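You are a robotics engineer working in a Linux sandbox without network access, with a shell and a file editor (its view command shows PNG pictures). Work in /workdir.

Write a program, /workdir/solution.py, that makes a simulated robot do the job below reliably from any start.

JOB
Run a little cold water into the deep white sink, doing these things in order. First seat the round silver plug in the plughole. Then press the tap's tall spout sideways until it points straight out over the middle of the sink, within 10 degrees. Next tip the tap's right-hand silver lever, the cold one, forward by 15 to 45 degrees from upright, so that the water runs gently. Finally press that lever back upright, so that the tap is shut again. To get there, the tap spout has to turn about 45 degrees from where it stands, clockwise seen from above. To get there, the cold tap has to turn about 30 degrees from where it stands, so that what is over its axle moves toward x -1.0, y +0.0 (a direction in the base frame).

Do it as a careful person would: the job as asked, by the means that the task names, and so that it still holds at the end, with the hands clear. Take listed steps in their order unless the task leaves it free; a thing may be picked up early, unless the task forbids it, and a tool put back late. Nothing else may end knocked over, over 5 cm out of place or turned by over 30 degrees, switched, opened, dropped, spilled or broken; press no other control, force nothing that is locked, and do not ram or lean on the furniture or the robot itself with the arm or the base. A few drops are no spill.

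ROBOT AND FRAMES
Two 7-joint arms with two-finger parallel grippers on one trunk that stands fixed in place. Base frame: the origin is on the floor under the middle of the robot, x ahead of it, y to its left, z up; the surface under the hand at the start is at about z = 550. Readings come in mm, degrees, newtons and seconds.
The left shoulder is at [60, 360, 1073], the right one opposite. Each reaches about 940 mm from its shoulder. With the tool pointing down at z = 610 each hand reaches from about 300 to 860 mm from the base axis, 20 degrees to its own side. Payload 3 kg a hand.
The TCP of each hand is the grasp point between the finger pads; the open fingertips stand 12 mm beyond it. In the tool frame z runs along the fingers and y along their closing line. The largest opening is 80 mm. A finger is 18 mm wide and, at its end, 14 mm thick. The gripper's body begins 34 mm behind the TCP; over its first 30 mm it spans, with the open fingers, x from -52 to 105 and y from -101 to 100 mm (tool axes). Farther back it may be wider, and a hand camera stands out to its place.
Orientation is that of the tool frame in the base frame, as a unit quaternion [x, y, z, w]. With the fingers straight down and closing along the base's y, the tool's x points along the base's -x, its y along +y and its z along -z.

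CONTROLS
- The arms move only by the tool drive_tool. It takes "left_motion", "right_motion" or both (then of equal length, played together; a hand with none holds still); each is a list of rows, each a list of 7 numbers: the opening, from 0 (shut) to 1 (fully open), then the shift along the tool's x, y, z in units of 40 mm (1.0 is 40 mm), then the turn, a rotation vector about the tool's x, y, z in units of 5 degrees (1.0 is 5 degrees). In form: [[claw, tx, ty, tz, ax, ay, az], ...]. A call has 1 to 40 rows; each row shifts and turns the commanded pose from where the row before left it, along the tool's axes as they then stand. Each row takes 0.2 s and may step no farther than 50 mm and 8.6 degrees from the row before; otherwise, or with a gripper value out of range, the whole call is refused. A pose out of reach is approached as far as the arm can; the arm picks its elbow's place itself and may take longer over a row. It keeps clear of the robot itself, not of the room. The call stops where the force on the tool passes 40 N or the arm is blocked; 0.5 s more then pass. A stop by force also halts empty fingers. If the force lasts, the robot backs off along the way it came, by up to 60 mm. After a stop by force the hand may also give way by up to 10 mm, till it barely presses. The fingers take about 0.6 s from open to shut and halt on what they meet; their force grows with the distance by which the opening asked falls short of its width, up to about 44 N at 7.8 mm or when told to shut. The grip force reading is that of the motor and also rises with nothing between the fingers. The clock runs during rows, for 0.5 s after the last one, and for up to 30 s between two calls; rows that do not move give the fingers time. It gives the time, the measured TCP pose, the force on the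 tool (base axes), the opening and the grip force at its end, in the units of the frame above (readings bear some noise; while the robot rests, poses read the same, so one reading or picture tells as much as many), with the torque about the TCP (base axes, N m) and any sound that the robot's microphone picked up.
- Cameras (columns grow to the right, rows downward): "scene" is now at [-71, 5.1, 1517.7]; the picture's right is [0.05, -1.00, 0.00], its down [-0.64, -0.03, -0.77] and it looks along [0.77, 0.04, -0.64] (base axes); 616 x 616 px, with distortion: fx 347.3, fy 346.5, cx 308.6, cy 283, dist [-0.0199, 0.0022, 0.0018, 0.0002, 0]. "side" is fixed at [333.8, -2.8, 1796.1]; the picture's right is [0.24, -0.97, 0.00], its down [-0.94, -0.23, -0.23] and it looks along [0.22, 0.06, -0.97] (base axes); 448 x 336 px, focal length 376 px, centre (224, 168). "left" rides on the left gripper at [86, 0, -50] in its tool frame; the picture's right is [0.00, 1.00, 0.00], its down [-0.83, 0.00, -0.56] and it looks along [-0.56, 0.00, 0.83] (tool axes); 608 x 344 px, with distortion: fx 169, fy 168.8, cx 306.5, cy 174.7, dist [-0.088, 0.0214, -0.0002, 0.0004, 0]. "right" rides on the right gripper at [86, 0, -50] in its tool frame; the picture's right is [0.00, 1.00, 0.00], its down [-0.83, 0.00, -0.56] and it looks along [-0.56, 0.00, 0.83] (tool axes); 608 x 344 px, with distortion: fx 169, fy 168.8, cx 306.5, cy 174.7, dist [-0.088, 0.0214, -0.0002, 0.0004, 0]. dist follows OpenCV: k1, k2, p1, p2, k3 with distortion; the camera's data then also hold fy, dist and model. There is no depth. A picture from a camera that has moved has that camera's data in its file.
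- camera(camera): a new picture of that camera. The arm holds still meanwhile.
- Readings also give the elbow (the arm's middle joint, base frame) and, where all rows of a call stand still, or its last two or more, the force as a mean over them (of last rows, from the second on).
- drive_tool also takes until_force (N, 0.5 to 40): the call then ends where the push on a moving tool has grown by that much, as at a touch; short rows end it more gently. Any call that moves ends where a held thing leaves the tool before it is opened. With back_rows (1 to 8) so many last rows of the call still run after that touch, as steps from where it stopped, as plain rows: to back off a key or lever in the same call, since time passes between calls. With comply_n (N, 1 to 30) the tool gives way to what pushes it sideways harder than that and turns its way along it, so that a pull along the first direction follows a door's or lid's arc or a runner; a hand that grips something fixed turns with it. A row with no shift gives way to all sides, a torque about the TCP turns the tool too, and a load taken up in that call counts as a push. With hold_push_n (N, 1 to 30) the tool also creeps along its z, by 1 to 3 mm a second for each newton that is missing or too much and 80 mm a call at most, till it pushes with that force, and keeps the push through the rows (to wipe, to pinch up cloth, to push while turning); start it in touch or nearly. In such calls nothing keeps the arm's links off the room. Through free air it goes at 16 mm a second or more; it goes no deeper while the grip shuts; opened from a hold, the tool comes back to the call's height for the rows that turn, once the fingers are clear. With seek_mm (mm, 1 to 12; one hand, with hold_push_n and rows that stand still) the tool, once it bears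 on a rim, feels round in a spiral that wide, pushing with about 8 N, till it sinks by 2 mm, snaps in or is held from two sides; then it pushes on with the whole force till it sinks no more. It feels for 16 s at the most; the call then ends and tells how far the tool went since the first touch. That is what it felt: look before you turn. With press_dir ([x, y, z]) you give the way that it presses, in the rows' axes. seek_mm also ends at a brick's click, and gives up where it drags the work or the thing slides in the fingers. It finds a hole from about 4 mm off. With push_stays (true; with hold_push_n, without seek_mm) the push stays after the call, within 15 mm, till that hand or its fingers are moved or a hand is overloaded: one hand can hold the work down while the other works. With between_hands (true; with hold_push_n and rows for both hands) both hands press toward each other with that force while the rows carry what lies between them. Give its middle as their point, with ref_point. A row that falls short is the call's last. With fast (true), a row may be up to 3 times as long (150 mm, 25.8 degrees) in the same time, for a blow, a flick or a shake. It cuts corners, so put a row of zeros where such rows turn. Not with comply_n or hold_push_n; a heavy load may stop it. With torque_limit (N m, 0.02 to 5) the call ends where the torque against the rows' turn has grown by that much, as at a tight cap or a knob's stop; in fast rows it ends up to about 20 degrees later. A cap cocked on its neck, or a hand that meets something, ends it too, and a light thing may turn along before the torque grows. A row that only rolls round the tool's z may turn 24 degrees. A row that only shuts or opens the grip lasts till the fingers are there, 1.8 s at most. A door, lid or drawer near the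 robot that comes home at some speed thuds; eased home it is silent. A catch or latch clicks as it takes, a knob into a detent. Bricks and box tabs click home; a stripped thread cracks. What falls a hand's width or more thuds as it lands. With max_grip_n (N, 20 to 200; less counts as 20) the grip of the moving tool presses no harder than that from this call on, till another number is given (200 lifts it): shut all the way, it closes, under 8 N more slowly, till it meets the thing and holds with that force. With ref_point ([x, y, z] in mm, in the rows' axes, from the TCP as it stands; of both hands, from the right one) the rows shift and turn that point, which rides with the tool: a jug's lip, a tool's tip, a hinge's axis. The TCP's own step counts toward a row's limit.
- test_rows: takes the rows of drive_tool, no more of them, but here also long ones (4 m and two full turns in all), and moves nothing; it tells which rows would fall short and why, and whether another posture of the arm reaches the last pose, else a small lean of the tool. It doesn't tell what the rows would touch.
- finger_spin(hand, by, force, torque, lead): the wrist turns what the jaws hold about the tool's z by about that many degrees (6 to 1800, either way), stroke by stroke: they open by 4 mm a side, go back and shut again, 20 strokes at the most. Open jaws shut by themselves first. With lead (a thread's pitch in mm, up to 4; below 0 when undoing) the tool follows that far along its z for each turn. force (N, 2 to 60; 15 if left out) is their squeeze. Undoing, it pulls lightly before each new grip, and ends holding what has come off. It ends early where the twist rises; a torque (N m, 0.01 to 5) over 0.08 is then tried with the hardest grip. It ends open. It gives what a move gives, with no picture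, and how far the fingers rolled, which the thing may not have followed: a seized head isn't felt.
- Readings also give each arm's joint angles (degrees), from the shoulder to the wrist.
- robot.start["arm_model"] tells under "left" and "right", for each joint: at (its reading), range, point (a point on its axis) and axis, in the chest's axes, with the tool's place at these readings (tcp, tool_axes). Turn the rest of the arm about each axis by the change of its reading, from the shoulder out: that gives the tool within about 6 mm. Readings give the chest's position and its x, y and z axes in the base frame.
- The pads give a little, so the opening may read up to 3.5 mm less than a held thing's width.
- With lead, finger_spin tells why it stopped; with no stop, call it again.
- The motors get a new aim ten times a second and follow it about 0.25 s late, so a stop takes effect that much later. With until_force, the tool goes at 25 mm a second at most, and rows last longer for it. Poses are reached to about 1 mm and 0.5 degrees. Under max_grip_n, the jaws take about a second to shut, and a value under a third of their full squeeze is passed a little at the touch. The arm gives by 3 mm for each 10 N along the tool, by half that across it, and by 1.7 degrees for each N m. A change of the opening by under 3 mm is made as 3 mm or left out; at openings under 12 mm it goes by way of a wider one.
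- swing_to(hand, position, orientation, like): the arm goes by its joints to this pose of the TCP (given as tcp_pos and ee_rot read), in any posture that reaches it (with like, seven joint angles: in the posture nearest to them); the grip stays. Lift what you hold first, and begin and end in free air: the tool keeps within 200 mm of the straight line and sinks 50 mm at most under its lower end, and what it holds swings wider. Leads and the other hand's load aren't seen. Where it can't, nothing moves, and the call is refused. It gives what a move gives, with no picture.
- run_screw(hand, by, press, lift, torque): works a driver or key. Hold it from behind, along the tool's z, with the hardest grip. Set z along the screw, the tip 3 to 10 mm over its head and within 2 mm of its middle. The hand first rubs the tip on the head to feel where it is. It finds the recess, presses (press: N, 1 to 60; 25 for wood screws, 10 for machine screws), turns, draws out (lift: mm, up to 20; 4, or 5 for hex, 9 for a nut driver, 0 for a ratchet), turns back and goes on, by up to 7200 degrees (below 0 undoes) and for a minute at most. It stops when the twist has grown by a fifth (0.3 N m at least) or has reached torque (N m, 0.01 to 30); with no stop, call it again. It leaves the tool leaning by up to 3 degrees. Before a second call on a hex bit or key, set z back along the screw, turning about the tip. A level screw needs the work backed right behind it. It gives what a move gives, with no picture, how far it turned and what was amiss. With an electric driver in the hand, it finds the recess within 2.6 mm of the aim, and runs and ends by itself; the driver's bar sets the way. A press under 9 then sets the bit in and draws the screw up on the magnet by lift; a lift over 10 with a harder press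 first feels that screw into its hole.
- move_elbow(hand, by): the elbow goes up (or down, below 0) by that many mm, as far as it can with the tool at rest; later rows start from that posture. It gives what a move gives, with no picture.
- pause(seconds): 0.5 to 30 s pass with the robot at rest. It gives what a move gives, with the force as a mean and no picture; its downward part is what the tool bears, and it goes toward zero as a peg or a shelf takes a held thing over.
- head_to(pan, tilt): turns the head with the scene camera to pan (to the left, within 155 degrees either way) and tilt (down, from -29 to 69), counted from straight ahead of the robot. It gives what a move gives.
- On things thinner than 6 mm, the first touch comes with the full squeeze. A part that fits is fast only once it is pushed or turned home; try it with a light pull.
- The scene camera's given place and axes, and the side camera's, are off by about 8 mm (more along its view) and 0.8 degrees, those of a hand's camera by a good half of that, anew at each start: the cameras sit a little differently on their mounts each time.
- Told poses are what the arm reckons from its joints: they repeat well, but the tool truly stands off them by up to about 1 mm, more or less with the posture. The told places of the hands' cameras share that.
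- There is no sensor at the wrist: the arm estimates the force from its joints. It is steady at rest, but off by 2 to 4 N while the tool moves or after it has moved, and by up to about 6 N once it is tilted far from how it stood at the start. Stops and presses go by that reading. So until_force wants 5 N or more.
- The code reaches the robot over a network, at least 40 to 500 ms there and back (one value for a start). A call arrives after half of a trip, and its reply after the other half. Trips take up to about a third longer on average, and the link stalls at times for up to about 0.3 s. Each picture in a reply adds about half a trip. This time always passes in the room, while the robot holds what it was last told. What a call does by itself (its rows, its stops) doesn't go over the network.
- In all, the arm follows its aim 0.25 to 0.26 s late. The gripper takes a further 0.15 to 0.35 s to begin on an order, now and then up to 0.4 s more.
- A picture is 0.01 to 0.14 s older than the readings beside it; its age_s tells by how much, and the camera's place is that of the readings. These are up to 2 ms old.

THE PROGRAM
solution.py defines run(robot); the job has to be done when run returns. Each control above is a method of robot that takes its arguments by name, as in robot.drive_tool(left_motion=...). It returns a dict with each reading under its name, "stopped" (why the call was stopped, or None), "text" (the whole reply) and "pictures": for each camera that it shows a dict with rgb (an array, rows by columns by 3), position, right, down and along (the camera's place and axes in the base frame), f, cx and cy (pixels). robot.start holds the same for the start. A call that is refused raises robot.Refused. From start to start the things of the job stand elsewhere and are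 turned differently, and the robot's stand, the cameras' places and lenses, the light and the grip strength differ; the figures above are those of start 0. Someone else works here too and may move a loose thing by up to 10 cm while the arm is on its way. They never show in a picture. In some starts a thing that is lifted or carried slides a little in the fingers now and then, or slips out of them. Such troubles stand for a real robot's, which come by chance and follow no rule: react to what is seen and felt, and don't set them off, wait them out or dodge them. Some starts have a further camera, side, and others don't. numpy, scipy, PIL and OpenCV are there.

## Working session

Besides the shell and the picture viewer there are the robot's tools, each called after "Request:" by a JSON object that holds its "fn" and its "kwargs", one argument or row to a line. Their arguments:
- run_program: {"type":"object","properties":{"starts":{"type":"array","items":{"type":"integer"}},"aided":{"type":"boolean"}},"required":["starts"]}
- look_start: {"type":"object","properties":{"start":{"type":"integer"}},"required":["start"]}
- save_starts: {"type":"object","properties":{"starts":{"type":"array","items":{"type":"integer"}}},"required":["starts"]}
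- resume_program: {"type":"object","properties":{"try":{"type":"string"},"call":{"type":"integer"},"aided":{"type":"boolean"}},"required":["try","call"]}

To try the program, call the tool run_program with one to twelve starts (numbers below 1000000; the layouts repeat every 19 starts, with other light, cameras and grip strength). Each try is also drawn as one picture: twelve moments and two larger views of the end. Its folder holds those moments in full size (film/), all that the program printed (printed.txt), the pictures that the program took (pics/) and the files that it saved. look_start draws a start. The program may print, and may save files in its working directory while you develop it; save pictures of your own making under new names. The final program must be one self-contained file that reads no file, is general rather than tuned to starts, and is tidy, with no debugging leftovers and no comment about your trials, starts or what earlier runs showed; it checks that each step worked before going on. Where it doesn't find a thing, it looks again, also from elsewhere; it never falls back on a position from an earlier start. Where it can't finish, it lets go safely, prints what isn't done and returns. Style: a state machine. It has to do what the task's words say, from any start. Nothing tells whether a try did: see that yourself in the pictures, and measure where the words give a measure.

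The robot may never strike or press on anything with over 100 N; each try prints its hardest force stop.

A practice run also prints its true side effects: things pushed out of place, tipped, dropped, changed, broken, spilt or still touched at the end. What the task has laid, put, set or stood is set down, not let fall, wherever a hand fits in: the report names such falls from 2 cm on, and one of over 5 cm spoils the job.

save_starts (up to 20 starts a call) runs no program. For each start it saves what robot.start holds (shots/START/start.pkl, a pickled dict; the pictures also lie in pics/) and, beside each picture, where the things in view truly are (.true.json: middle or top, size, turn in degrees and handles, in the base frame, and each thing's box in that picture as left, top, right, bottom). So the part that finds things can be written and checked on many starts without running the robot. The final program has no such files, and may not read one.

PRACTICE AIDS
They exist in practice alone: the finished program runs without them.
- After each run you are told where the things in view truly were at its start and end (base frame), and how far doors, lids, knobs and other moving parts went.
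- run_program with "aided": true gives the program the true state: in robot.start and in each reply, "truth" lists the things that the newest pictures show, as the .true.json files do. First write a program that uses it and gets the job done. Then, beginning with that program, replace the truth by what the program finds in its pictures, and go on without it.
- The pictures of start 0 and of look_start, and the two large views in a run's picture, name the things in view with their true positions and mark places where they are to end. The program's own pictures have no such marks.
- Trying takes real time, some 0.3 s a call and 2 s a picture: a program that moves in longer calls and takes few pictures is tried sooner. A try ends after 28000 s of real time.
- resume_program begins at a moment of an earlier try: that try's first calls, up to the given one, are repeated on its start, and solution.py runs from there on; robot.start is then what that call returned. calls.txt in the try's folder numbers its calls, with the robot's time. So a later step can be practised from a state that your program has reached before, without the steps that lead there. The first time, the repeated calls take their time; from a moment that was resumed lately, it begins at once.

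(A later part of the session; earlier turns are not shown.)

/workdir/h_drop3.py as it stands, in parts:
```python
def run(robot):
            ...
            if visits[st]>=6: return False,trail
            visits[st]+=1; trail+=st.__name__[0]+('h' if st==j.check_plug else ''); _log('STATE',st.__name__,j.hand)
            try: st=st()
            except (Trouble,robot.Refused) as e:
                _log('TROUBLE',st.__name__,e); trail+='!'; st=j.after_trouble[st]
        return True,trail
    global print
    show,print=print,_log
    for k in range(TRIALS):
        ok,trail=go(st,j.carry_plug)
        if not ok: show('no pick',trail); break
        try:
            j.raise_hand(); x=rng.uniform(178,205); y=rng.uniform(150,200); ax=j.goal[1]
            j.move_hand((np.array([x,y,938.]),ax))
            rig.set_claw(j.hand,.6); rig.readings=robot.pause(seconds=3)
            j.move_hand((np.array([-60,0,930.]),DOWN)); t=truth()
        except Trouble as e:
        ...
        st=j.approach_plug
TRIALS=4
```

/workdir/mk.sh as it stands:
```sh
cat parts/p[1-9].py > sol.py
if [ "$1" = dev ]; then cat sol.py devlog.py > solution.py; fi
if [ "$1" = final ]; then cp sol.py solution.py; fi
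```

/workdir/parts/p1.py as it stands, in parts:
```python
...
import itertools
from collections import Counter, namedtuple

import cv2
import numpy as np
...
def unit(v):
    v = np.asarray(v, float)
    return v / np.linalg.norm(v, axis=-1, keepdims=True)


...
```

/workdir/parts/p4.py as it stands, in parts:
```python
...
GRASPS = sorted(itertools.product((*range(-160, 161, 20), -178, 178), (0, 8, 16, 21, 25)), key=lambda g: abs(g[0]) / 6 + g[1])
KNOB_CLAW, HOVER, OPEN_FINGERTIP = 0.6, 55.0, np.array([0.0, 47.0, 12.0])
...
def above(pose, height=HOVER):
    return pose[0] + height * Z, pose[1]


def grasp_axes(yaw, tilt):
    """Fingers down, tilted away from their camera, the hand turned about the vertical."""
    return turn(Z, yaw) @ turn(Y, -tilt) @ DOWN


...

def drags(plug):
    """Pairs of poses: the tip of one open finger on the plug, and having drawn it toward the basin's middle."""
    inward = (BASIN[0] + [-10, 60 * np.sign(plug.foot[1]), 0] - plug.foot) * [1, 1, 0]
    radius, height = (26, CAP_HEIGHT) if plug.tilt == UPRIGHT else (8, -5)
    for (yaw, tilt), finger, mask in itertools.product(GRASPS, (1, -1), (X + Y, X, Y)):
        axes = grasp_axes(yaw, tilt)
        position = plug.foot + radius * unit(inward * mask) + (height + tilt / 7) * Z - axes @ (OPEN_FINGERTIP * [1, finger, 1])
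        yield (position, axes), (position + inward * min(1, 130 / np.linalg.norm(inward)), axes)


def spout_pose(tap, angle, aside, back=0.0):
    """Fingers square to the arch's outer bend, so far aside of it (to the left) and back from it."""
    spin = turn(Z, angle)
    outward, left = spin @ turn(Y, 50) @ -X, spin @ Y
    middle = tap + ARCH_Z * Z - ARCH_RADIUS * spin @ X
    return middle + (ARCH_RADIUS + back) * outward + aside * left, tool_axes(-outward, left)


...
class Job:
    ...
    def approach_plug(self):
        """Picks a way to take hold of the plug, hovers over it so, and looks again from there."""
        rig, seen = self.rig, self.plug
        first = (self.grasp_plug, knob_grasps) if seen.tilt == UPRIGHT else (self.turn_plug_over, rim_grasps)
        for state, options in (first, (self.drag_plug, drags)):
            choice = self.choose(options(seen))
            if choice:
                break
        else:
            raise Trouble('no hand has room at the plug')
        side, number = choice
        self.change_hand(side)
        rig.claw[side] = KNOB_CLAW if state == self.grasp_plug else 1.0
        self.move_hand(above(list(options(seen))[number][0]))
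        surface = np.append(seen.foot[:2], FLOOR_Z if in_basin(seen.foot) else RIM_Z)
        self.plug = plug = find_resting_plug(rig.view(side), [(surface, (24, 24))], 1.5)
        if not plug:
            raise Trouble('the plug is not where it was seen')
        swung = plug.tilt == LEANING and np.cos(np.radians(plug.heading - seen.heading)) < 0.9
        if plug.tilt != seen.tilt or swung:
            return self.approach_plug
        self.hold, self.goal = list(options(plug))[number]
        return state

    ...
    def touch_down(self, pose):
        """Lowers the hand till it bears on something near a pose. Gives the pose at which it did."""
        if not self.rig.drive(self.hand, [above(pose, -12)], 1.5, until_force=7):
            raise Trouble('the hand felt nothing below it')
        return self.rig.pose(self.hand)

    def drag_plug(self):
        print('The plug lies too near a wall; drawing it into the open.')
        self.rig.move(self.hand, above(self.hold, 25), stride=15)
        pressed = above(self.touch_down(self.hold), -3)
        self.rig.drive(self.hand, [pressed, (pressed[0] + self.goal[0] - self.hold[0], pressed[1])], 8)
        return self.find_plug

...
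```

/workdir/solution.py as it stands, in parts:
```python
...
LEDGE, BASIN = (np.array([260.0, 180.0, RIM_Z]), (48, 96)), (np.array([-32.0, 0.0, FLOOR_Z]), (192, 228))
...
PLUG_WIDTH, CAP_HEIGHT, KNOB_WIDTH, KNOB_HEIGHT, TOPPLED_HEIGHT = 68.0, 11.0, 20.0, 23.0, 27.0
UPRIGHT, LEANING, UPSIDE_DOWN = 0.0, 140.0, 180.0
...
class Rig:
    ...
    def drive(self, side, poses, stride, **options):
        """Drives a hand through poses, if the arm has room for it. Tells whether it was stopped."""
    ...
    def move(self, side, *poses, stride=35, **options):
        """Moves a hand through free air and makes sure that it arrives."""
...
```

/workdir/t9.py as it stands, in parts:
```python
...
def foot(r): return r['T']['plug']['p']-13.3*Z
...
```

Request:
{"fn": "run_program", "kwargs": {
  "starts": [40,41,42,43],
  "aided": true
}}

```text
start 40: the program ran to its end; ended at 184 s after 70 calls; force stops 0; side effects: deep sink drain plug tipped; deep sink drain plug was dropped, not set down; picture: runs/015_start40/film.png
truly, at the start (base frame, mm): plug middle [734.0, 120.0, 873.0], turned -90.0 degrees; deep sink plug hole top [465.0, -100.0, 550.0], turned -90.0 degrees; tap spout middle [682.0, -155.0, 1130.0], turned to 45.0 degrees (shut 0.0, open 60.0); cold tap middle [737.0, -164.0, 931.0], turned to -0.0 degrees (shut 0.0, open 85.0)
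truly, at the end (base frame, mm): plug middle [437.0, 117.0, 567.0], turned -178.0 degrees; deep sink plug hole top [465.0, -100.0, 550.0], turned -90.0 degrees; tap spout middle [682.0, -155.0, 1130.0], turned to 45.0 degrees (shut 0.0, open 60.0); cold tap middle [737.0, -164.0, 931.0], turned to -0.0 degrees (shut 0.0, open 85.0); hot tap middle [737.0, -36.0, 931.0], turned to 0.0 degrees (shut 0.0, open 85.0); mangle pressure screw middle [770.0, -630.0, 1201.0], turned to 0.0 degrees (shut 0.0, open 270.0); mangle roller yoke middle [770.0, -630.0, 1092.0], slid to 0.0 (shut 0.0, open 4.0)
truly, parts that move: tap spout turns from 0 (shut) to 60 (open) degrees: 45 at the start, 45 to 45 on the way, 45 at the end; cold tap turns from 0 (shut) to 85 (open) degrees: -0 at the start, -0 to -0 on the way, -0 at the end; mangle pressure screw turns from 0 (shut) to 270 (open) degrees: 0 at the start, 0 to 0 on the way, 0 at the end; mangle roller yoke slides from 0 (shut) to 4 (open) mm: 0 at the start, 0 to 0 on the way, 0 at the end; hot tap turns from 0 (shut) to 85 (open) degrees: 0 at the start, 0 to 0 on the way, 0 at the end; mangle top roller turns from 0 (shut) to 360 (open) degrees: 0 at the start, 0 to 0 on the way, 0 at the end
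([-20.0, 216.0, 567.0], 139, 45) FAILED faadfadfaadfadf 154 ([-24.0, 222.0, 567.0], 139, 51)

start 41: the program ran to its end; ended at 250 s after 114 calls; force stops 0; side effects: deep sink drain plug tipped; deep sink drain plug was dropped, not set down; picture: runs/015_start41/film.png
truly, at the start (base frame, mm): plug middle [734.0, 120.0, 873.0], turned -90.0 degrees; deep sink plug hole top [465.0, -100.0, 550.0], turned -90.0 degrees; tap spout middle [682.0, -155.0, 1130.0], turned to 45.0 degrees (shut 0.0, open 60.0); cold tap middle [737.0, -164.0, 931.0], turned to -0.0 degrees (shut 0.0, open 85.0); heated airer switch middle [577.0, 230.0, 1416.0], turned to -10.0 degrees (shut -10.0, open 10.0); hot tap middle [737.0, -36.0, 931.0], turned to 0.0 degrees (shut 0.0, open 85.0); mangle pressure screw middle [770.0, -630.0, 1201.0], turned to 0.0 degrees (shut 0.0, open 270.0)
truly, at the end (base frame, mm): plug middle [241.0, 91.0, 567.0], turned -155.0 degrees; deep sink plug hole top [465.0, -100.0, 550.0], turned -90.0 degrees; tap spout middle [682.0, -155.0, 1130.0], turned to 45.0 degrees (shut 0.0, open 60.0); cold tap middle [737.0, -164.0, 931.0], turned to -0.0 degrees (shut 0.0, open 85.0); hot tap middle [737.0, -36.0, 931.0], turned to 0.0 degrees (shut 0.0, open 85.0); mangle pressure screw middle [770.0, -630.0, 1201.0], turned to 0.0 degrees (shut 0.0, open 270.0); mangle roller yoke middle [770.0, -630.0, 1092.0], slid to 0.0 (shut 0.0, open 4.0); mangle top roller middle [770.0, -630.0, 1052.0], turned to 0.0 degrees (shut 0.0, open 360.0)
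truly, parts that move: tap spout turns from 0 (shut) to 60 (open) degrees: 45 at the start, 45 to 45 on the way, 45 at the end; cold tap turns from 0 (shut) to 85 (open) degrees: -0 at the start, -0 to -0 on the way, -0 at the end; heated airer switch turns from -10 (shut) to 10 (open) degrees: -10 at the start, -10 to -10 on the way, -10 at the end; hot tap turns from 0 (shut) to 85 (open) degrees: 0 at the start, 0 to 0 on the way, 0 at the end; mangle pressure screw turns from 0 (shut) to 270 (open) degrees: 0 at the start, 0 to 0 on the way, 0 at the end; mangle roller yoke slides from 0 (shut) to 4 (open) mm: 0 at the start, 0 to 0 on the way, 0 at the end; mangle top roller turns from 0 (shut) to 360 (open) degrees: 0 at the start, 0 to 0 on the way, 0 at the end
([-33.0, 156.0, 563.0], 0, 0) ok fagcsch 39 
([-116.0, 187.0, 563.0], 0, 0) ok fa!fagcsch 62 
([-226.0, 195.0, 567.0], 139, -129) FAILED fa!fa!fa!fa!fa!fa! 64 ([-226.0, 195.0, 567.0], 139, -129)

start 42: the program ran to its end; ended at 622 s after 248 calls; force stops 3, the hardest at 42 N; side effects: deep sink drain plug tipped; deep sink drain plug was dropped, not set down; picture: runs/015_start42/film.png
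truly, at the start (base frame, mm): plug middle [734.0, 120.0, 873.0], turned -90.0 degrees; deep sink plug hole top [465.0, -100.0, 550.0], turned -90.0 degrees; tap spout middle [682.0, -155.0, 1130.0], turned to 45.0 degrees (shut 0.0, open 60.0); cold tap middle [737.0, -164.0, 931.0], turned to -0.0 degrees (shut 0.0, open 85.0); mangle pressure screw middle [770.0, -630.0, 1201.0], turned to 0.0 degrees (shut 0.0, open 270.0); hot tap middle [737.0, -37.0, 931.0], turned to 0.0 degrees (shut 0.0, open 85.0); mangle roller yoke middle [770.0, -630.0, 1092.0], slid to 0.0 (shut 0.0, open 4.0); mangle top roller middle [770.0, -630.0, 1052.0], turned to 0.0 degrees (shut 0.0, open 360.0)
truly, at the end (base frame, mm): plug middle [481.0, 119.0, 567.0], turned -58.0 degrees; deep sink plug hole top [465.0, -100.0, 550.0], turned -90.0 degrees; tap spout middle [682.0, -155.0, 1130.0], turned to 45.0 degrees (shut 0.0, open 60.0); cold tap middle [737.0, -164.0, 931.0], turned to -0.0 degrees (shut 0.0, open 85.0); heated airer switch middle [577.0, 230.0, 1416.0], turned to -10.0 degrees (shut -10.0, open 10.0); hot tap middle [737.0, -37.0, 931.0], turned to 0.0 degrees (shut 0.0, open 85.0)
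truly, parts that move: tap spout turns from 0 (shut) to 60 (open) degrees: 45 at the start, 45 to 45 on the way, 45 at the end; cold tap turns from 0 (shut) to 85 (open) degrees: -0 at the start, -0 to -0 on the way, -0 at the end; mangle pressure screw turns from 0 (shut) to 270 (open) degrees: 0 at the start, 0 to 0 on the way, 0 at the end; hot tap turns from 0 (shut) to 85 (open) degrees: 0 at the start, 0 to 0 on the way, 0 at the end; mangle roller yoke slides from 0 (shut) to 4 (open) mm: 0 at the start, 0 to 0 on the way, 0 at the end; mangle top roller turns from 0 (shut) to 360 (open) degrees: 0 at the start, 0 to 0 on the way, 0 at the end; heated airer switch turns from -10 (shut) to 10 (open) degrees: -10 at the start, -10 to -10 on the way, -10 at the end
([127.0, -2.0, 563.0], 0, 0) ok fagcsch 39 
([121.0, 140.0, 567.0], 139, 149) ok fadfadfatfatfagcsch 135 
([-202.0, 208.0, 563.0], 0, 0) ok fadfadfadfagcschagcsch 224 
([14.0, 207.0, 567.0], 139, -90) FAILED fa!fadfaat!fadfa 128 ([17.0, 221.0, 567.0], 139, -80)

start 43: the program ran to its end; ended at 286 s after 125 calls; force stops 0; side effects: deep sink drain plug tipped; deep sink drain plug was dropped, not set down; picture: runs/015_start43/film.png
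truly, at the start (base frame, mm): plug middle [784.0, 220.0, 873.0], turned -90.0 degrees; deep sink plug hole top [515.0, 0.0, 550.0], turned -90.0 degrees; tap spout middle [732.0, -55.0, 1130.0], turned to 45.0 degrees (shut 0.0, open 60.0); cold tap middle [787.0, -64.0, 931.0], turned to -0.0 degrees (shut 0.0, open 85.0); mangle pressure screw middle [820.0, -530.0, 1201.0], turned to 0.0 degrees (shut 0.0, open 270.0); carousel peg middle [830.0, -448.0, 1545.0], turned to -0.0 degrees (shut 0.0, open 17.0); mangle roller yoke middle [820.0, -530.0, 1092.0], slid to 0.0 (shut 0.0, open 4.0); carousel peg middle [815.0, -510.0, 1545.0], turned to -0.0 degrees (shut 0.0, open 17.0); mangle top roller middle [820.0, -530.0, 1052.0], turned to 0.0 degrees (shut 0.0, open 360.0)
truly, at the end (base frame, mm): plug middle [674.0, 214.0, 567.0], turned -103.0 degrees; deep sink plug hole top [515.0, 0.0, 550.0], turned -90.0 degrees; tap spout middle [732.0, -55.0, 1130.0], turned to 45.0 degrees (shut 0.0, open 60.0); cold tap middle [787.0, -64.0, 931.0], turned to -0.0 degrees (shut 0.0, open 85.0); hot tap middle [787.0, 63.0, 931.0], turned to 0.0 degrees (shut 0.0, open 85.0); mangle roller yoke middle [820.0, -530.0, 1092.0], slid to 0.0 (shut 0.0, open 4.0)
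truly, parts that move: tap spout turns from 0 (shut) to 60 (open) degrees: 45 at the start, 45 to 45 on the way, 45 at the end; cold tap turns from 0 (shut) to 85 (open) degrees: -0 at the start, -0 to -0 on the way, -0 at the end; mangle pressure screw turns from 0 (shut) to 270 (open) degrees: 0 at the start, 0 to 0 on the way, 0 at the end; carousel peg turns from 0 (shut) to 17 (open) degrees: -0 at the start, -0 to -0 on the way, -0 at the end; mangle roller yoke slides from 0 (shut) to 4 (open) mm: 0 at the start, 0 to 0 on the way, 0 at the end; carousel peg turns from 0 (shut) to 17 (open) degrees: -0 at the start, -0 to -0 on the way, -0 at the end; mangle top roller turns from 0 (shut) to 360 (open) degrees: 0 at the start, 0 to 0 on the way, 0 at the end; hot tap turns from 0 (shut) to 85 (open) degrees: 0 at the start, 0 to 0 on the way, 0 at the end
([-107.0, 216.0, 563.0], 0, 0) ok fadfagcsch 77 
([47.0, 162.0, 563.0], 0, 0) ok fagcsch 35 
([4.0, 211.0, 563.0], 0, 0) ok fagcsch 40 
([160.0, 214.0, 567.0], 140, 22) FAILED fa!fa!fa!fa!fa!fa! 30 ([160.0, 214.0, 567.0], 140, 22)
```

```bash
cd /workdir && sed -n '/DROPPED/,$p' runs/015_start40/dev.txt | grep -v 'fit_plug\|fit_drain' | sed 's/, (.deep sink.*//; s/ q \[[^]]*\]//' | cut -c1-200 | head -60
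```

```text
DROPPED ([-20.0, 216.0, 567.0], 139, 45)
STATE find_plug left
   l to [-58.6, -1.2, 938.0] at [-58.6, -1.1, 937.9] gap 59.3 t 31.0 F [-0.5, -2.0, 0.1] op 79.9   
   l to [-80.0, 0.0, 930.0] at [-79.5, 0.5, 930.5] gap 56.0 t 31.8 F [1.0, -1.0, 0.3] op 79.9   
    TRUTH 9 [('plug', [-20.4, 215.8, 567.0], 139)
    find_resting_plug (0.52, [-17.0, 221.6, 550.0], 0.0, 2)
STATE approach_plug left
   l to [-79.5, 0.5, 938.0] at [-80.0, 0.2, 937.9] gap 55.9 t 34.3 F [1.6, 0.3, -0.3] op 79.9   
   l to [-60.0, 300.0, 1100.0] at [-60.7, 299.5, 1099.8] gap 33.9 t 37.7 F [0.2, -1.4, 2.1] op 79.9   
   r to [-17.0, 221.6, 630.5] at [-14.5, 221.5, 630.5] gap 16.7 t 43.8 F [0.7, 0.1, -1.2] op 48.1   
    TRUTH 10 [('plug', [-20.4, 215.8, 567.0], 139)
    find_resting_plug (0.65, [-26.7, 208.0, 577.0], 140.0, 52)
STATE approach_plug right
   r to [12.4, 175.1, 640.0] at [13.0, 174.9, 639.9] gap 21.9 t 49.4 F [0.2, -1.2, -1.1] op 79.9   
    TRUTH 11 [('plug', [-20.4, 215.8, 567.0], 139)
    find_resting_plug (0.62, [-29.4, 208.8, 577.0], 140.0, 28)
STATE drag_plug right
The plug lies too near a wall; drawing it into the open.
   r to [9.8, 175.9, 610.0] at [9.5, 175.9, 610.7] gap 19.4 t 50.9 F [-1.3, 0.2, -1.7] op 79.9   
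   r to [9.8, 175.9, 573.0] at [9.3, 176.2, 588.0] gap 17.2 t 55.4 F [-1.2, -1.6, -0.5] op 79.9 {'until_force': 7} STOP stopped in row 19 (right hand): the force on the tool changed by as much as was 
   r to [-1.7, 46.7, 585.0] at [-1.3, 45.3, 585.4] gap inf t 59.6 F [-1.1, 0.0, -0.8] op 79.9   
STATE find_plug right
   r to [-1.3, 45.3, 628.0] at [-1.7, 45.6, 628.3] gap inf t 60.8 F [-0.2, 0.0, -0.8] op 79.9   
   r to [-50.0, -330.0, 1250.0] at [-51.0, -329.5, 1249.8] gap 24.9 t 66.1 F [0.4, -0.4, -1.8] op 79.9   
   l to [-70.0, 170.0, 960.0] at [-70.7, 170.0, 959.6] gap 31.1 t 67.9 F [-1.1, -1.4, -0.3] op 79.9   
    TRUTH 12 [('plug', [-20.4, 215.8, 567.0], 138)
    find_resting_plug (0.56, [-28.4, 207.9, 577.0], 140.0, 41)
STATE approach_plug left
   l to [-60.0, 300.0, 1100.0] at [-59.4, 300.9, 1100.2] gap inf t 72.5 F [-0.2, -1.4, -0.1] op 79.9   
   r to [10.7, 175.0, 640.0] at [10.8, 174.1, 639.5] gap 22.0 t 78.2 F [0.2, -1.2, -0.9] op 79.9   
    TRUTH 13 [('plug', [-20.4, 215.8, 567.0], 138)
    find_resting_plug (0.61, [-27.5, 206.6, 577.0], 140.0, 40)
STATE drag_plug right
The plug lies too near a wall; drawing it into the open.
   r to [11.6, 173.7, 610.0] at [11.8, 173.8, 610.2] gap inf t 79.5 F [-0.3, -0.1, -1.7] op 79.9   
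   r to [11.6, 173.7, 573.0] at [12.5, 174.5, 585.9] gap inf t 83.9 F [-1.1, -1.0, -1.9] op 79.9 {'until_force': 7} STOP stopped in row 19 (right hand): the force on the tool changed by as much as was
   r to [-0.3, 45.2, 582.9] at [-1.6, 45.5, 582.7] gap 29.4 t 88.1 F [0.9, -0.3, -0.9] op 79.9   
STATE find_plug right
   r to [-1.6, 45.5, 628.0] at [-1.2, 44.2, 628.1] gap inf t 89.5 F [-1.0, -0.3, -1.4] op 79.9   
   r to [-50.0, -330.0, 1250.0] at [-48.3, -328.1, 1251.0] gap 24.8 t 94.8 F [-1.0, -0.1, -1.6] op 79.9   
   r to [-50.0, -330.0, 1250.0] at [-49.1, -329.8, 1249.7] gap 55.0 t 95.6 F [-1.4, -1.3, 0.6] op 79.9   
   l to [-40.0, 60.0, 800.0] at [-40.0, 61.0, 800.5] gap 41.1 t 99.7 F [-1.7, -2.8, 2.6] op 79.9   
    TRUTH 14 [('plug', [-18.4, 217.8, 567.0], 140)
    find_resting_plug (0.63, [-19.4, 208.1, 577.0], 140.0, 103)
STATE approach_plug left
   l to [-60.0, 300.0, 1100.0] at [-61.5, 300.8, 1098.4] gap 34.0 t 108.8 F [0.4, -2.0, 0.0] op 79.9   
   r to [-58.8, 172.3, 641.4] at [-59.6, 170.8, 640.6] gap 20.8 t 116.6 F [-0.5, -0.7, -0.8] op 79.9   
    TRUTH 15 [('plug', [-18.4, 217.8, 567.0], 140)
    find_resting_plug (0.63, [-23.7, 209.0, 577.0], 140.0, 57)
STATE approach_plug right
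   r to [-62.8, 173.1, 641.4] at [-63.2, 173.2, 641.4] gap inf t 121.3 F [0.2, -1.0, -0.3] op 79.9   
    TRUTH 16 [('plug', [-18.4, 217.8, 567.0], 140)
    find_resting_plug (0.63, [-23.7, 209.0, 577.0], 140.0, 55)
STATE drag_plug right
The plug lies too near a wall; drawing it into the open.
   r to [-62.8, 173.1, 611.4] at [-62.8, 173.5, 611.1] gap 18.0 t 122.7 F [-1.5, 0.0, -1.7] op 79.9   
   r to [-62.8, 173.1, 574.4] at [-63.0, 174.0, 586.1] gap 14.3 t 127.3 F [0.1, -1.5, 0.2] op 79.9 {'until_force': 7} STOP stopped in row 20 (right hand): the force on the tool changed by as much as w
   r to [-78.9, 45.0, 583.1] at [-80.0, 45.8, 583.7] gap 43.4 t 132.2 F [0.4, 0.0, -0.6] op 79.9   
STATE find_plug right
   r to [-80.0, 45.8, 628.0] at [-79.6, 45.0, 627.7] gap 48.4 t 133.5 F [0.0, -0.7, -1.6] op 79.9   
```

```bash
cd /workdir && awk '/DROPPED/{n++} n==2||n==4' runs/015_start42/dev.txt | grep -v 'fit_plug\|fit_drain' | sed 's/, (.deep sink.*//; s/ q \[[^]]*\]//' | grep -v 'STATE find\|STATE appr' | cut -c1-190 | head -120
```

```text
DROPPED ([121.0, 140.0, 567.0], 139, 149)
   l to [-59.9, -0.3, 938.0] at [-59.8, -0.1, 938.2] gap 58.2 t 96.2 F [-1.3, 1.0, 1.4] op 80.0   
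   l to [120.0, 60.0, 1000.0] at [120.2, 60.2, 1000.1] gap 60.0 t 98.2 F [-0.9, 0.5, 0.8] op 80.0   
    TRUTH 16 [('plug', [120.5, 140.0, 567.0], 139)
    find_resting_plug (0.42, [128.1, 135.8, 577.0], 140.0, -211)
   l to [120.8, 85.5, 639.0] at [121.2, 86.5, 638.9] gap 22.9 t 103.9 F [-0.2, 1.0, 1.8] op 80.0   
    TRUTH 17 [('plug', [120.5, 140.0, 567.0], 139)
    find_resting_plug (0.62, [130.8, 137.4, 577.0], 140.0, 153)
STATE drag_plug left
The plug lies too near a wall; drawing it into the open.
   l to [123.4, 87.2, 609.0] at [124.1, 86.8, 609.5] gap 18.3 t 105.6 F [0.2, 0.9, 1.1] op 80.0   
   l to [123.4, 87.2, 572.0] at [123.0, 87.1, 599.7] gap inf t 108.0 F [0.7, -1.5, 1.8] op 80.0 {'until_force': 7} STOP stopped in row 8 (left hand): the force on the tool passed its limit a
   l to [4.4, 34.0, 596.7] at [4.8, 34.6, 597.4] gap 40.8 t 112.4 F [1.6, 1.2, 0.7] op 80.0   
   l to [4.8, 34.6, 628.0] at [4.0, 33.9, 628.0] gap 44.8 t 113.8 F [1.2, 1.3, 0.6] op 80.0   
   l to [-40.0, -60.0, 800.0] at [-39.2, -60.4, 799.3] gap 50.8 t 116.2 F [-0.7, 0.0, 1.6] op 80.0   
    TRUTH 18 [('plug', [108.5, 148.0, 563.0], 180)
    find_resting_plug (0.55, [106.9, 149.2, 577.0], 180.0, 32)
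   l to [100.1, 98.1, 639.0] at [100.2, 98.4, 639.8] gap 43.6 t 120.7 F [-1.7, -0.8, 1.1] op 80.0   
    TRUTH 19 [('plug', [108.5, 148.0, 563.0], 180)
    find_resting_plug (0.6, [107.3, 148.1, 577.0], 180.0, 27)
STATE drag_plug left
The plug lies too near a wall; drawing it into the open.
   l to [100.4, 97.1, 609.0] at [100.9, 97.9, 608.6] gap 41.2 t 122.6 F [-1.1, 0.2, 1.7] op 80.0   
   l to [100.4, 97.1, 572.0] at [101.1, 96.9, 589.0] gap 35.3 t 126.6 F [-0.4, 1.0, 0.1] op 80.0 {'until_force': 7} STOP stopped in row 16 (left hand): the force on the tool changed by as mu
   l to [-10.9, 30.8, 586.0] at [-9.5, 31.6, 588.7] gap 40.3 t 131.0 F [2.8, 2.8, 6.8] op 80.0   
   l to [-9.5, 31.6, 628.0] at [-12.4, 31.9, 625.1] gap 44.8 t 132.4 F [0.2, -0.3, 0.7] op 80.0   
   l to [-9.5, 31.6, 628.0] at [-8.5, 32.0, 628.6] gap 47.8 t 133.4 F [-0.6, 1.1, 0.8] op 80.0   
   l to [140.0, 170.0, 1020.0] at [139.9, 171.2, 1019.4] gap 51.5 t 137.4 F [-0.3, -0.4, 0.3] op 80.0   
    TRUTH 20 [('plug', [0.7, 84.6, 563.0], 180)
    find_resting_plug (0.6, [0.4, 86.1, 577.0], 180.0, -116)
   l to [2.1, 86.1, 633.7] at [3.1, 85.0, 633.3] gap 41.5 t 146.6 F [-0.1, 0.1, 1.0] op 80.0   
    TRUTH 21 [('plug', [0.7, 84.6, 563.0], 180)
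    find_resting_plug (0.6, [2.1, 84.7, 577.0], 180.0, 178)
STATE turn_plug_over left
The plug has toppled; turning it over.
   l to [3.8, 84.7, 578.7] at [3.8, 83.9, 578.5] gap 32.9 t 150.2 F [-0.1, -0.2, 1.7] op 80.0 {'until_force': 12}  
   l to [3.7, 84.1, 628.0] at [3.8, 84.4, 628.8] gap 40.0 t 154.1 F [-1.3, -0.8, -0.5] op 65.8   
   l to [-32.0, 71.9, 639.0] at [-32.4, 71.4, 638.6] gap 38.3 t 159.0 F [-1.4, 0.9, 1.7] op 65.8   
   l to [-32.0, 71.9, 596.0] at [-31.2, 72.1, 596.6] gap 31.4 t 160.3 F [0.4, 0.8, 1.4] op 65.8   
   l to [-32.0, 71.9, 572.0] at [-31.6, 72.8, 586.8] gap 27.2 t 163.1 F [-1.8, 1.4, 0.2] op 65.8 {'until_force': 7} STOP stopped in row 9 (left hand): the force on the tool changed by as muc
   l to [-31.6, 72.8, 628.0] at [-31.4, 72.7, 628.3] gap inf t 166.5 F [0.9, 2.3, -0.4] op 79.8   
   l to [-80.0, 0.0, 930.0] at [-79.2, -1.7, 929.3] gap 42.2 t 171.0 F [0.8, 0.7, 2.5] op 79.8   
    TRUTH 22 [('plug', [-19.3, 106.6, 567.0], 140)
    find_resting_plug (0.4, [-11.2, 105.8, 577.0], 140.0, 159)
   l to [-13.3, 106.6, 634.3] at [-13.8, 105.6, 634.3] gap 23.0 t 175.9 F [-1.9, 1.9, 1.1] op 79.8   
    TRUTH 23 [('plug', [-19.3, 106.6, 567.0], 140)
    find_resting_plug (0.41, [-14.6, 114.6, 577.0], 140.0, -191)
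STATE turn_plug_over left
The plug has toppled; turning it over.
   l to [-16.8, 115.0, 579.3] at [-17.1, 115.4, 578.6] gap 22.5 t 179.6 F [-1.9, 2.7, 2.0] op 79.8 {'until_force': 12}  
   l to [-16.9, 114.9, 628.0] at [-17.4, 115.4, 627.2] gap inf t 183.0 F [0.7, -0.2, -1.4] op 63.7   
   l to [-32.0, 82.9, 639.0] at [-32.2, 83.1, 638.9] gap 32.4 t 187.8 F [1.1, 0.7, 0.7] op 63.6   
   l to [-32.0, 82.9, 596.0] at [-31.7, 83.0, 596.3] gap 24.9 t 189.2 F [0.1, 0.9, 0.4] op 63.6   
   l to [-32.0, 82.9, 572.0] at [-31.8, 82.3, 588.5] gap 20.2 t 191.6 F [0.1, 1.4, 1.0] op 63.6 {'until_force': 7} STOP stopped in row 8 (left hand): the force on the tool changed by as much
   l to [-31.8, 82.3, 628.0] at [-32.0, 83.2, 627.5] gap inf t 194.6 F [-0.8, 1.2, -0.6] op 79.6   
   l to [-70.0, 170.0, 960.0] at [-71.5, 170.2, 960.1] gap 32.8 t 199.4 F [-0.1, -1.1, 0.3] op 79.6   
    TRUTH 24 [('plug', [-25.2, 74.5, 563.0], 0)
    find_resting_plug (0.46, [-25.4, 76.3, 550.0], 0.0, -54)
   l to [-25.4, 76.3, 628.0] at [-25.8, 77.6, 628.2] gap 41.2 t 204.9 F [-1.6, -0.3, 0.4] op 47.6   
    TRUTH 25 [('plug', [-25.2, 74.5, 563.0], 0)
    find_resting_plug (0.63, [-24.9, 74.2, 550.0], 0.0, -3)
STATE grasp_plug left
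   l to [-24.9, 74.2, 573.0] at [-24.0, 74.2, 572.6] gap 41.8 t 208.6 F [-1.0, 1.6, 1.0] op 47.6 {'until_force': 12}  
STATE carry_plug left
   l to [-24.0, 74.3, 628.0] at [-24.4, 74.8, 627.7] gap 44.7 t 212.2 F [0.8, 1.6, -0.2] op 19.4   
   l to [0.9, 2.0, 675.0] at [0.8, 1.6, 675.0] gap 51.9 t 213.9 F [1.3, 1.9, 1.1] op 19.4   
    TRUTH 26 [('plug', [-0.0, 1.6, 666.0], 1)
STATE seat_plug left
   l to [1.0, 1.6, 586.7] at [1.6, 1.5, 587.0] gap 38.4 t 216.5 F [-0.9, 1.7, 0.5] op 19.2   
   l to [1.0, 1.6, 560.7] at [1.8, 1.1, 573.7] gap 34.1 t 219.7 F [1.9, 0.3, 1.3] op 19.2 {'until_force': 7} STOP stopped in row 12 (left hand): the force on the tool changed by as much as w
   l to [1.8, 1.1, 572.7] at [1.9, 1.0, 572.7] gap inf t 223.7 F [2.9, -3.0, -2.3] op 19.2   
STATE check_plug left
   l to [1.9, 1.0, 628.0] at [1.2, 1.9, 627.9] gap 41.9 t 227.5 F [-0.3, -0.8, -1.2] op 48.3   
    TRUTH 27 [('plug', [1.0, 0.6, 564.0], 0)
The plug is seated, 2.7 mm from the middle.
([121.0, 140.0, 567.0], 139, 149) ok fadfadfatfatfagcsch 135 
   l to [-2.1, 1.4, 629.0] at [-1.3, 1.2, 629.4] gap 45.2 t 229.0 F [0.5, 1.4, 1.4] op 48.3   
    TRUTH 28 [('plug', [1.0, 0.6, 564.0], 0)
    find_resting_plug (0.51, [1.8, 1.2, 550.0], 0.0, -1)
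STATE grasp_plug left
   l to [1.8, 1.2, 573.0] at [1.5, 1.1, 573.0] gap 36.1 t 232.7 F [-0.4, 0.3, 0.9] op 48.3 {'until_force': 12}  
   l to [1.5, 1.0, 628.0] at [1.3, 1.2, 627.6] gap 41.9 t 236.4 F [1.0, 0.3, 1.0] op 19.2   
   l to [183.7, 163.4, 938.0] at [184.3, 164.6, 937.2] gap 48.3 t 240.2 F [-1.9, 1.2, 1.5] op 19.2   
   l to [-60.0, 0.0, 930.0] at [-59.9, -0.6, 930.2] gap 57.8 t 248.3 F [-0.3, 2.2, 1.3] op 48.3   
DROPPED ([14.0, 207.0, 567.0], 139, -90)
   l to [-59.2, -0.7, 938.0] at [-59.2, -0.7, 937.6] gap 58.5 t 497.0 F [1.2, 1.0, 1.2] op 80.0   
   l to [140.0, 170.0, 1020.0] at [139.4, 169.6, 1021.0] gap 58.4 t 499.4 F [-0.5, -0.5, 0.4] op 80.0   
    TRUTH 48 [('plug', [14.3, 206.7, 567.0], 139)
    find_resting_plug (0.44, [9.8, 217.3, 577.0], 140.0, -73)
   l to [-60.0, 300.0, 1100.0] at [-59.3, 299.4, 1099.5] gap 34.4 t 503.8 F [1.0, 0.5, 0.8] op 80.0   
   r to [10.7, 214.5, 634.1] at [12.0, 213.7, 634.0] gap 13.6 t 510.9 F [0.3, -1.8, -0.1] op 80.0   
    TRUTH 49 [('plug', [14.3, 206.7, 567.0], 139)
    find_resting_plug None
TROUBLE approach_plug the plug is not where it was seen
   r to [-50.0, -330.0, 1250.0] at [-51.4, -330.8, 1249.7] gap 23.7 t 518.6 F [0.8, -0.8, -0.4] op 80.0   
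   l to [-80.0, 0.0, 930.0] at [-80.5, -0.3, 929.2] gap 40.3 t 521.5 F [-0.8, 2.0, 2.0] op 80.0   
    TRUTH 50 [('plug', [14.3, 206.7, 567.0], 139)
    find_resting_plug (0.45, [11.3, 219.0, 577.0], 140.0, -79)
   l to [-80.5, -0.3, 938.0] at [-80.5, 0.4, 938.8] gap 55.6 t 525.1 F [0.8, 0.4, 0.7] op 80.0   
   l to [-60.0, 300.0, 1100.0] at [-59.3, 299.8, 1100.3] gap 34.3 t 528.0 F [-0.8, -1.5, 1.8] op 80.0   
   r to [50.4, 184.6, 640.8] at [53.1, 183.4, 638.8] gap 20.1 t 533.8 F [0.0, -1.5, 0.1] op 80.0   
   r to [50.4, 184.6, 640.8] at [51.2, 184.3, 641.1] gap inf t 534.8 F [1.3, -2.3, -0.2] op 80.0   
    TRUTH 51 [('plug', [14.3, 206.7, 567.0], 139)
    find_resting_plug (0.43, [3.6, 205.2, 577.0], 140.0, -83)
STATE drag_plug right
The plug lies too near a wall; drawing it into the open.
   r to [42.7, 170.9, 610.8] at [42.1, 170.9, 611.2] gap inf t 536.8 F [0.8, -0.2, 1.2] op 80.0   
   r to [42.7, 170.9, 573.8] at [42.3, 171.4, 610.3] gap 29.9 t 538.5 F [0.0, -0.8, 0.3] op 80.0 {'until_force': 7} STOP stopped in row 4 (right hand): the force on the tool changed by as mu
   r to [3.4, 47.3, 607.3] at [1.6, 46.9, 608.4] gap 20.7 t 542.9 F [1.0, -0.7, -1.6] op 80.0   
   r to [1.6, 46.9, 628.0] at [2.0, 47.0, 627.3] gap inf t 544.0 F [0.9, -1.3, -2.6] op 80.0   
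   r to [-50.0, -330.0, 1250.0] at [-50.4, -331.3, 1249.1] gap 41.0 t 549.5 F [0.1, -0.3, 0.4] op 80.0   
   l to [-70.0, 170.0, 960.0] at [-70.4, 169.9, 959.8] gap 31.3 t 551.6 F [-0.6, 0.6, 2.2] op 80.0   
    TRUTH 52 [('plug', [16.3, 216.7, 567.0], 139)
    find_resting_plug (0.45, [11.3, 226.9, 577.0], 140.0, -51)
   l to [-60.0, 300.0, 1100.0] at [-59.6, 300.8, 1100.3] gap inf t 556.2 F [-1.2, -1.3, 1.9] op 80.0   
   r to [54.6, 207.8, 640.8] at [52.9, 207.9, 641.6] gap 21.9 t 563.2 F [1.1, -1.8, 0.0] op 80.0   
    TRUTH 53 [('plug', [16.3, 216.7, 567.0], 139)
    find_resting_plug (0.46, [9.5, 217.5, 577.0], 140.0, 270)
   r to [9.6, 214.6, 634.1] at [8.9, 214.9, 635.2] gap 31.3 t 567.2 F [0.2, -1.4, -0.1] op 80.0   
    TRUTH 54 [('plug', [16.3, 216.7, 567.0], 139)
```

```bash
cd /workdir && python - <<'E'
p=open('parts/p4.py').read()
old=p[p.index('def drags(plug):'):p.index('def spout_pose(')]
new='''def drags(plug, radius):
    """Pairs of poses: one open fingertip on the plug, so far inward of its middle, and having drawn it into the open."""
    inward = (BASIN[0] + [-10, 30 * np.sign(plug.foot[1]), 0] - plug.foot) * [1, 1, 0]
    height = CAP_HEIGHT if plug.tilt == UPRIGHT else -8
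    for (yaw, tilt), finger, mask in itertools.product(GRASPS, (1, -1), (X + Y, X, Y)):
        axes = grasp_axes(yaw, tilt)
        tip = plug.foot + radius * unit(inward * mask) + (height + tilt / 7) * Z
        position = tip - axes @ (OPEN_FINGERTIP * [1, finger, 1])
        yield (position, axes), (position + inward * min(1, 150 / np.linalg.norm(inward)), axes)


'''
p=p.replace(old,new)
p=p.replace('''        first = (self.grasp_plug, knob_grasps) if seen.tilt == UPRIGHT else (self.turn_plug_over, rim_grasps)
        for state, options in (first, (self.drag_plug, drags)):
''','''        ways = [(self.grasp_plug, knob_grasps) if seen.tilt == UPRIGHT else (self.turn_plug_over, rim_grasps)]
        ways += [(self.drag_plug, partial(drags, radius=r)) for r in ((26,) if seen.tilt == UPRIGHT else (-10, 4, 18))]
        for state, options in ways:
''')
p=p.replace('''        self.rig.move(self.hand, above(self.hold, 25), stride=15)
        pressed = above(self.touch_down(self.hold), -3)
        self.rig.drive(self.hand, [pressed, (pressed[0] + self.goal[0] - self.hold[0], pressed[1])], 8)
''','''        self.rig.move(self.hand, above(self.hold, 36), stride=15)
        position, axes = self.touch_down(self.hold)
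        way = [(position, axes)] * 8 + [(position + self.goal[0] - self.hold[0], axes)]
        self.rig.drive(self.hand, way, 5, hold_push_n=8, press_dir=(-Z @ axes).tolist())
''')
open('parts/p4.py','w').write(p)
p=open('parts/p1.py').read()
p=p.replace("from collections import Counter, namedtuple\n","from collections import Counter, namedtuple\nfrom functools import partial\n")
open('parts/p1.py','w').write(p)
E
sed -i 's/range(TRIALS)/range(TRIALS)/; s/TRIALS=4/TRIALS=5/' h_drop3.py
sh mk.sh dev; cat h_drop3.py >> solution.py; python -c "import solution"
```

```text
(no output)
```

Request:
{"fn": "run_program", "kwargs": {
  "starts": [40,42,44,45],
  "aided": true
}}

```text
start 40: the program ran to its end; ended at 190 s after 69 calls; force stops 1, the hardest at 40 N; side effects: deep sink drain plug tipped; deep sink drain plug was dropped, not set down; picture: runs/016_start40/film.png
truly, at the start (base frame, mm): plug middle [734.0, 120.0, 873.0], turned -90.0 degrees; deep sink plug hole top [465.0, -100.0, 550.0], turned -90.0 degrees; tap spout middle [682.0, -155.0, 1130.0], turned to 45.0 degrees (shut 0.0, open 60.0); cold tap middle [737.0, -164.0, 931.0], turned to -0.0 degrees (shut 0.0, open 85.0)
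truly, at the end (base frame, mm): plug middle [401.0, 90.0, 567.0], turned -26.0 degrees; deep sink plug hole top [465.0, -100.0, 550.0], turned -90.0 degrees; tap spout middle [682.0, -155.0, 1130.0], turned to 45.0 degrees (shut 0.0, open 60.0); cold tap middle [737.0, -164.0, 931.0], turned to -0.0 degrees (shut 0.0, open 85.0); heated airer switch middle [577.0, 230.0, 1416.0], turned to -10.0 degrees (shut -10.0, open 10.0); hot tap middle [737.0, -36.0, 931.0], turned to 0.0 degrees (shut 0.0, open 85.0)
truly, parts that move: tap spout turns from 0 (shut) to 60 (open) degrees: 45 at the start, 45 to 45 on the way, 45 at the end; cold tap turns from 0 (shut) to 85 (open) degrees: -0 at the start, -0 to -0 on the way, -0 at the end; mangle pressure screw turns from 0 (shut) to 270 (open) degrees: 0 at the start, 0 to 0 on the way, 0 at the end; mangle roller yoke slides from 0 (shut) to 4 (open) mm: 0 at the start, 0 to 0 on the way, 0 at the end; hot tap turns from 0 (shut) to 85 (open) degrees: 0 at the start, 0 to 0 on the way, 0 at the end; heated airer switch turns from -10 (shut) to 10 (open) degrees: -10 at the start, -10 to -10 on the way, -10 at the end
([-61.0, 195.0, 567.0], 140, 90) FAILED fadfaadfadfadfa 165 ([-61.0, 195.0, 567.0], 140, 90)

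start 42: the program ran to its end; ended at 466 s after 204 calls; force stops 1, the hardest at 40 N; side effects: deep sink drain plug was dropped, not set down; picture: runs/016_start42/film.png
truly, at the start (base frame, mm): plug middle [734.0, 120.0, 873.0], turned -90.0 degrees; deep sink plug hole top [465.0, -100.0, 550.0], turned -90.0 degrees; tap spout middle [682.0, -155.0, 1130.0], turned to 45.0 degrees (shut 0.0, open 60.0); cold tap middle [737.0, -164.0, 931.0], turned to -0.0 degrees (shut 0.0, open 85.0); mangle pressure screw middle [770.0, -630.0, 1201.0], turned to 0.0 degrees (shut 0.0, open 270.0); hot tap middle [737.0, -37.0, 931.0], turned to 0.0 degrees (shut 0.0, open 85.0); mangle roller yoke middle [770.0, -630.0, 1092.0], slid to 0.0 (shut 0.0, open 4.0); mangle top roller middle [770.0, -630.0, 1052.0], turned to 0.0 degrees (shut 0.0, open 360.0)
truly, at the end (base frame, mm): plug middle [466.0, -100.0, 564.0], turned 130.0 degrees; deep sink plug hole top [465.0, -100.0, 550.0], turned -90.0 degrees; tap spout middle [682.0, -155.0, 1130.0], turned to 45.0 degrees (shut 0.0, open 60.0); cold tap middle [737.0, -164.0, 931.0], turned to -0.0 degrees (shut 0.0, open 85.0); heated airer switch middle [577.0, 230.0, 1416.0], turned to -10.0 degrees (shut -10.0, open 10.0); hot tap middle [737.0, -37.0, 931.0], turned to 0.0 degrees (shut 0.0, open 85.0)
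truly, parts that move: tap spout turns from 0 (shut) to 60 (open) degrees: 45 at the start, 45 to 45 on the way, 45 at the end; cold tap turns from 0 (shut) to 85 (open) degrees: -0 at the start, -0 to -0 on the way, -0 at the end; mangle pressure screw turns from 0 (shut) to 270 (open) degrees: 0 at the start, 0 to 0 on the way, 0 at the end; hot tap turns from 0 (shut) to 85 (open) degrees: 0 at the start, 0 to 0 on the way, 0 at the end; mangle roller yoke slides from 0 (shut) to 4 (open) mm: 0 at the start, 0 to 0 on the way, 0 at the end; mangle top roller turns from 0 (shut) to 360 (open) degrees: 0 at the start, 0 to 0 on the way, 0 at the end; heated airer switch turns from -10 (shut) to 10 (open) degrees: -10 at the start, -10 to -10 on the way, -10 at the end
([133.0, 143.0, 563.0], 180, 0) ok fadfaatfatfagcsch 124 
([-15.0, 153.0, 563.0], 0, 0) ok fagcsch 41 
([139.0, 122.0, 563.0], 0, 0) ok fagcsch 47 
([115.0, 177.0, 563.0], 0, 0) ok fadfagcsch 78 
([34.0, 155.0, 563.0], 0, 0) ok fagcsch 41

start 44: the program ran to its end; ended at 159 s after 76 calls; force stops 0; side effects: deep sink drain plug tipped; deep sink drain plug was dropped, not set down; picture: runs/016_start44/film.png
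truly, at the start (base frame, mm): plug middle [734.0, 220.0, 873.0], turned -90.0 degrees; deep sink plug hole top [465.0, 0.0, 550.0], turned -90.0 degrees; tap spout middle [682.0, -55.0, 1130.0], turned to 45.0 degrees (shut 0.0, open 60.0); cold tap middle [737.0, -64.0, 931.0], turned to -0.0 degrees (shut 0.0, open 85.0); heated airer switch middle [577.0, 330.0, 1416.0], turned to -10.0 degrees (shut -10.0, open 10.0); mangle pressure screw middle [770.0, -530.0, 1201.0], turned to 0.0 degrees (shut 0.0, open 270.0)
truly, at the end (base frame, mm): plug middle [428.0, 205.0, 567.0], turned 72.0 degrees; deep sink plug hole top [465.0, 0.0, 550.0], turned -90.0 degrees; tap spout middle [682.0, -55.0, 1130.0], turned to 45.0 degrees (shut 0.0, open 60.0); cold tap middle [737.0, -64.0, 931.0], turned to -0.0 degrees (shut 0.0, open 85.0); hot tap middle [737.0, 64.0, 931.0], turned to 0.0 degrees (shut 0.0, open 85.0); mangle pressure screw middle [770.0, -530.0, 1201.0], turned to 0.0 degrees (shut 0.0, open 270.0); mangle roller yoke middle [770.0, -530.0, 1092.0], slid to 0.0 (shut 0.0, open 4.0); mangle top roller middle [770.0, -530.0, 1052.0], turned to 0.0 degrees (shut 0.0, open 360.0)
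truly, parts that move: tap spout turns from 0 (shut) to 60 (open) degrees: 45 at the start, 45 to 45 on the way, 45 at the end; cold tap turns from 0 (shut) to 85 (open) degrees: -0 at the start, -0 to -0 on the way, -0 at the end; heated airer switch turns from -10 (shut) to 10 (open) degrees: -10 at the start, -10 to -10 on the way, -10 at the end; mangle pressure screw turns from 0 (shut) to 270 (open) degrees: 0 at the start, 0 to 0 on the way, 0 at the end; mangle roller yoke slides from 0 (shut) to 4 (open) mm: 0 at the start, 0 to 0 on the way, 0 at the end; mangle top roller turns from 0 (shut) to 360 (open) degrees: 0 at the start, 0 to 0 on the way, 0 at the end; hot tap turns from 0 (shut) to 85 (open) degrees: 0 at the start, 0 to 0 on the way, 0 at the end
([13.0, 183.0, 563.0], 0, 0) ok fagcsch 38 
([-36.0, 205.0, 567.0], 139, 89) FAILED faaaaaadf 58 ([-35.0, 206.0, 567.0], 139, 101)

start 45: the program ran to its end; ended at 507 s after 222 calls; force stops 1, the hardest at 40 N; side effects: deep sink drain plug was dropped, not set down; picture: runs/016_start45/film.png
truly, at the start (base frame, mm): plug middle [784.0, 270.0, 873.0], turned -90.0 degrees; deep sink plug hole top [515.0, 50.0, 550.0], turned -90.0 degrees; tap spout middle [732.0, -5.0, 1130.0], turned to 45.0 degrees (shut 0.0, open 60.0); cold tap middle [787.0, -14.0, 931.0], turned to -0.0 degrees (shut 0.0, open 85.0); heated airer switch middle [627.0, 380.0, 1416.0], turned to -10.0 degrees (shut -10.0, open 10.0)
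truly, at the end (base frame, mm): plug middle [515.0, 49.0, 564.0], turned -17.0 degrees; deep sink plug hole top [515.0, 50.0, 550.0], turned -90.0 degrees; tap spout middle [732.0, -5.0, 1130.0], turned to 45.0 degrees (shut 0.0, open 60.0); cold tap middle [787.0, -14.0, 931.0], turned to -0.0 degrees (shut 0.0, open 85.0); mangle pressure screw middle [820.0, -480.0, 1201.0], turned to 0.0 degrees (shut 0.0, open 270.0); hot tap middle [787.0, 113.0, 931.0], turned to 0.0 degrees (shut 0.0, open 85.0); mangle roller yoke middle [820.0, -480.0, 1092.0], slid to 0.0 (shut 0.0, open 4.0)
truly, parts that move: tap spout turns from 0 (shut) to 60 (open) degrees: 45 at the start, 45 to 45 on the way, 45 at the end; cold tap turns from 0 (shut) to 85 (open) degrees: -0 at the start, -0 to -0 on the way, -0 at the end; heated airer switch turns from -10 (shut) to 10 (open) degrees: -10 at the start, -10 to -10 on the way, -10 at the end; mangle pressure screw turns from 0 (shut) to 270 (open) degrees: 0 at the start, 0 to 0 on the way, 0 at the end; mangle roller yoke slides from 0 (shut) to 4 (open) mm: 0 at the start, 0 to 0 on the way, 0 at the end; hot tap turns from 0 (shut) to 85 (open) degrees: 0 at the start, 0 to 0 on the way, 0 at the end; detergent cupboard left door turns from 0 (shut) to 105 (open) degrees: 0 at the start, 0 to 0 on the way, 0 at the end
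([4.0, 165.0, 563.0], 0, 0) ok fagcsch 34 
([146.0, 71.0, 563.0], 0, 0) ok fagcsch 30 
([-100.0, 218.0, 563.0], 0, 0) ok fadfagcsch 70 
([-156.0, 8.0, 563.0], 0, 0) ok fa!fagcschagcsch 94 
([-94.0, 174.0, 567.0], 140, -18) ok fadfatfatfatfa!fagcsch 173
```

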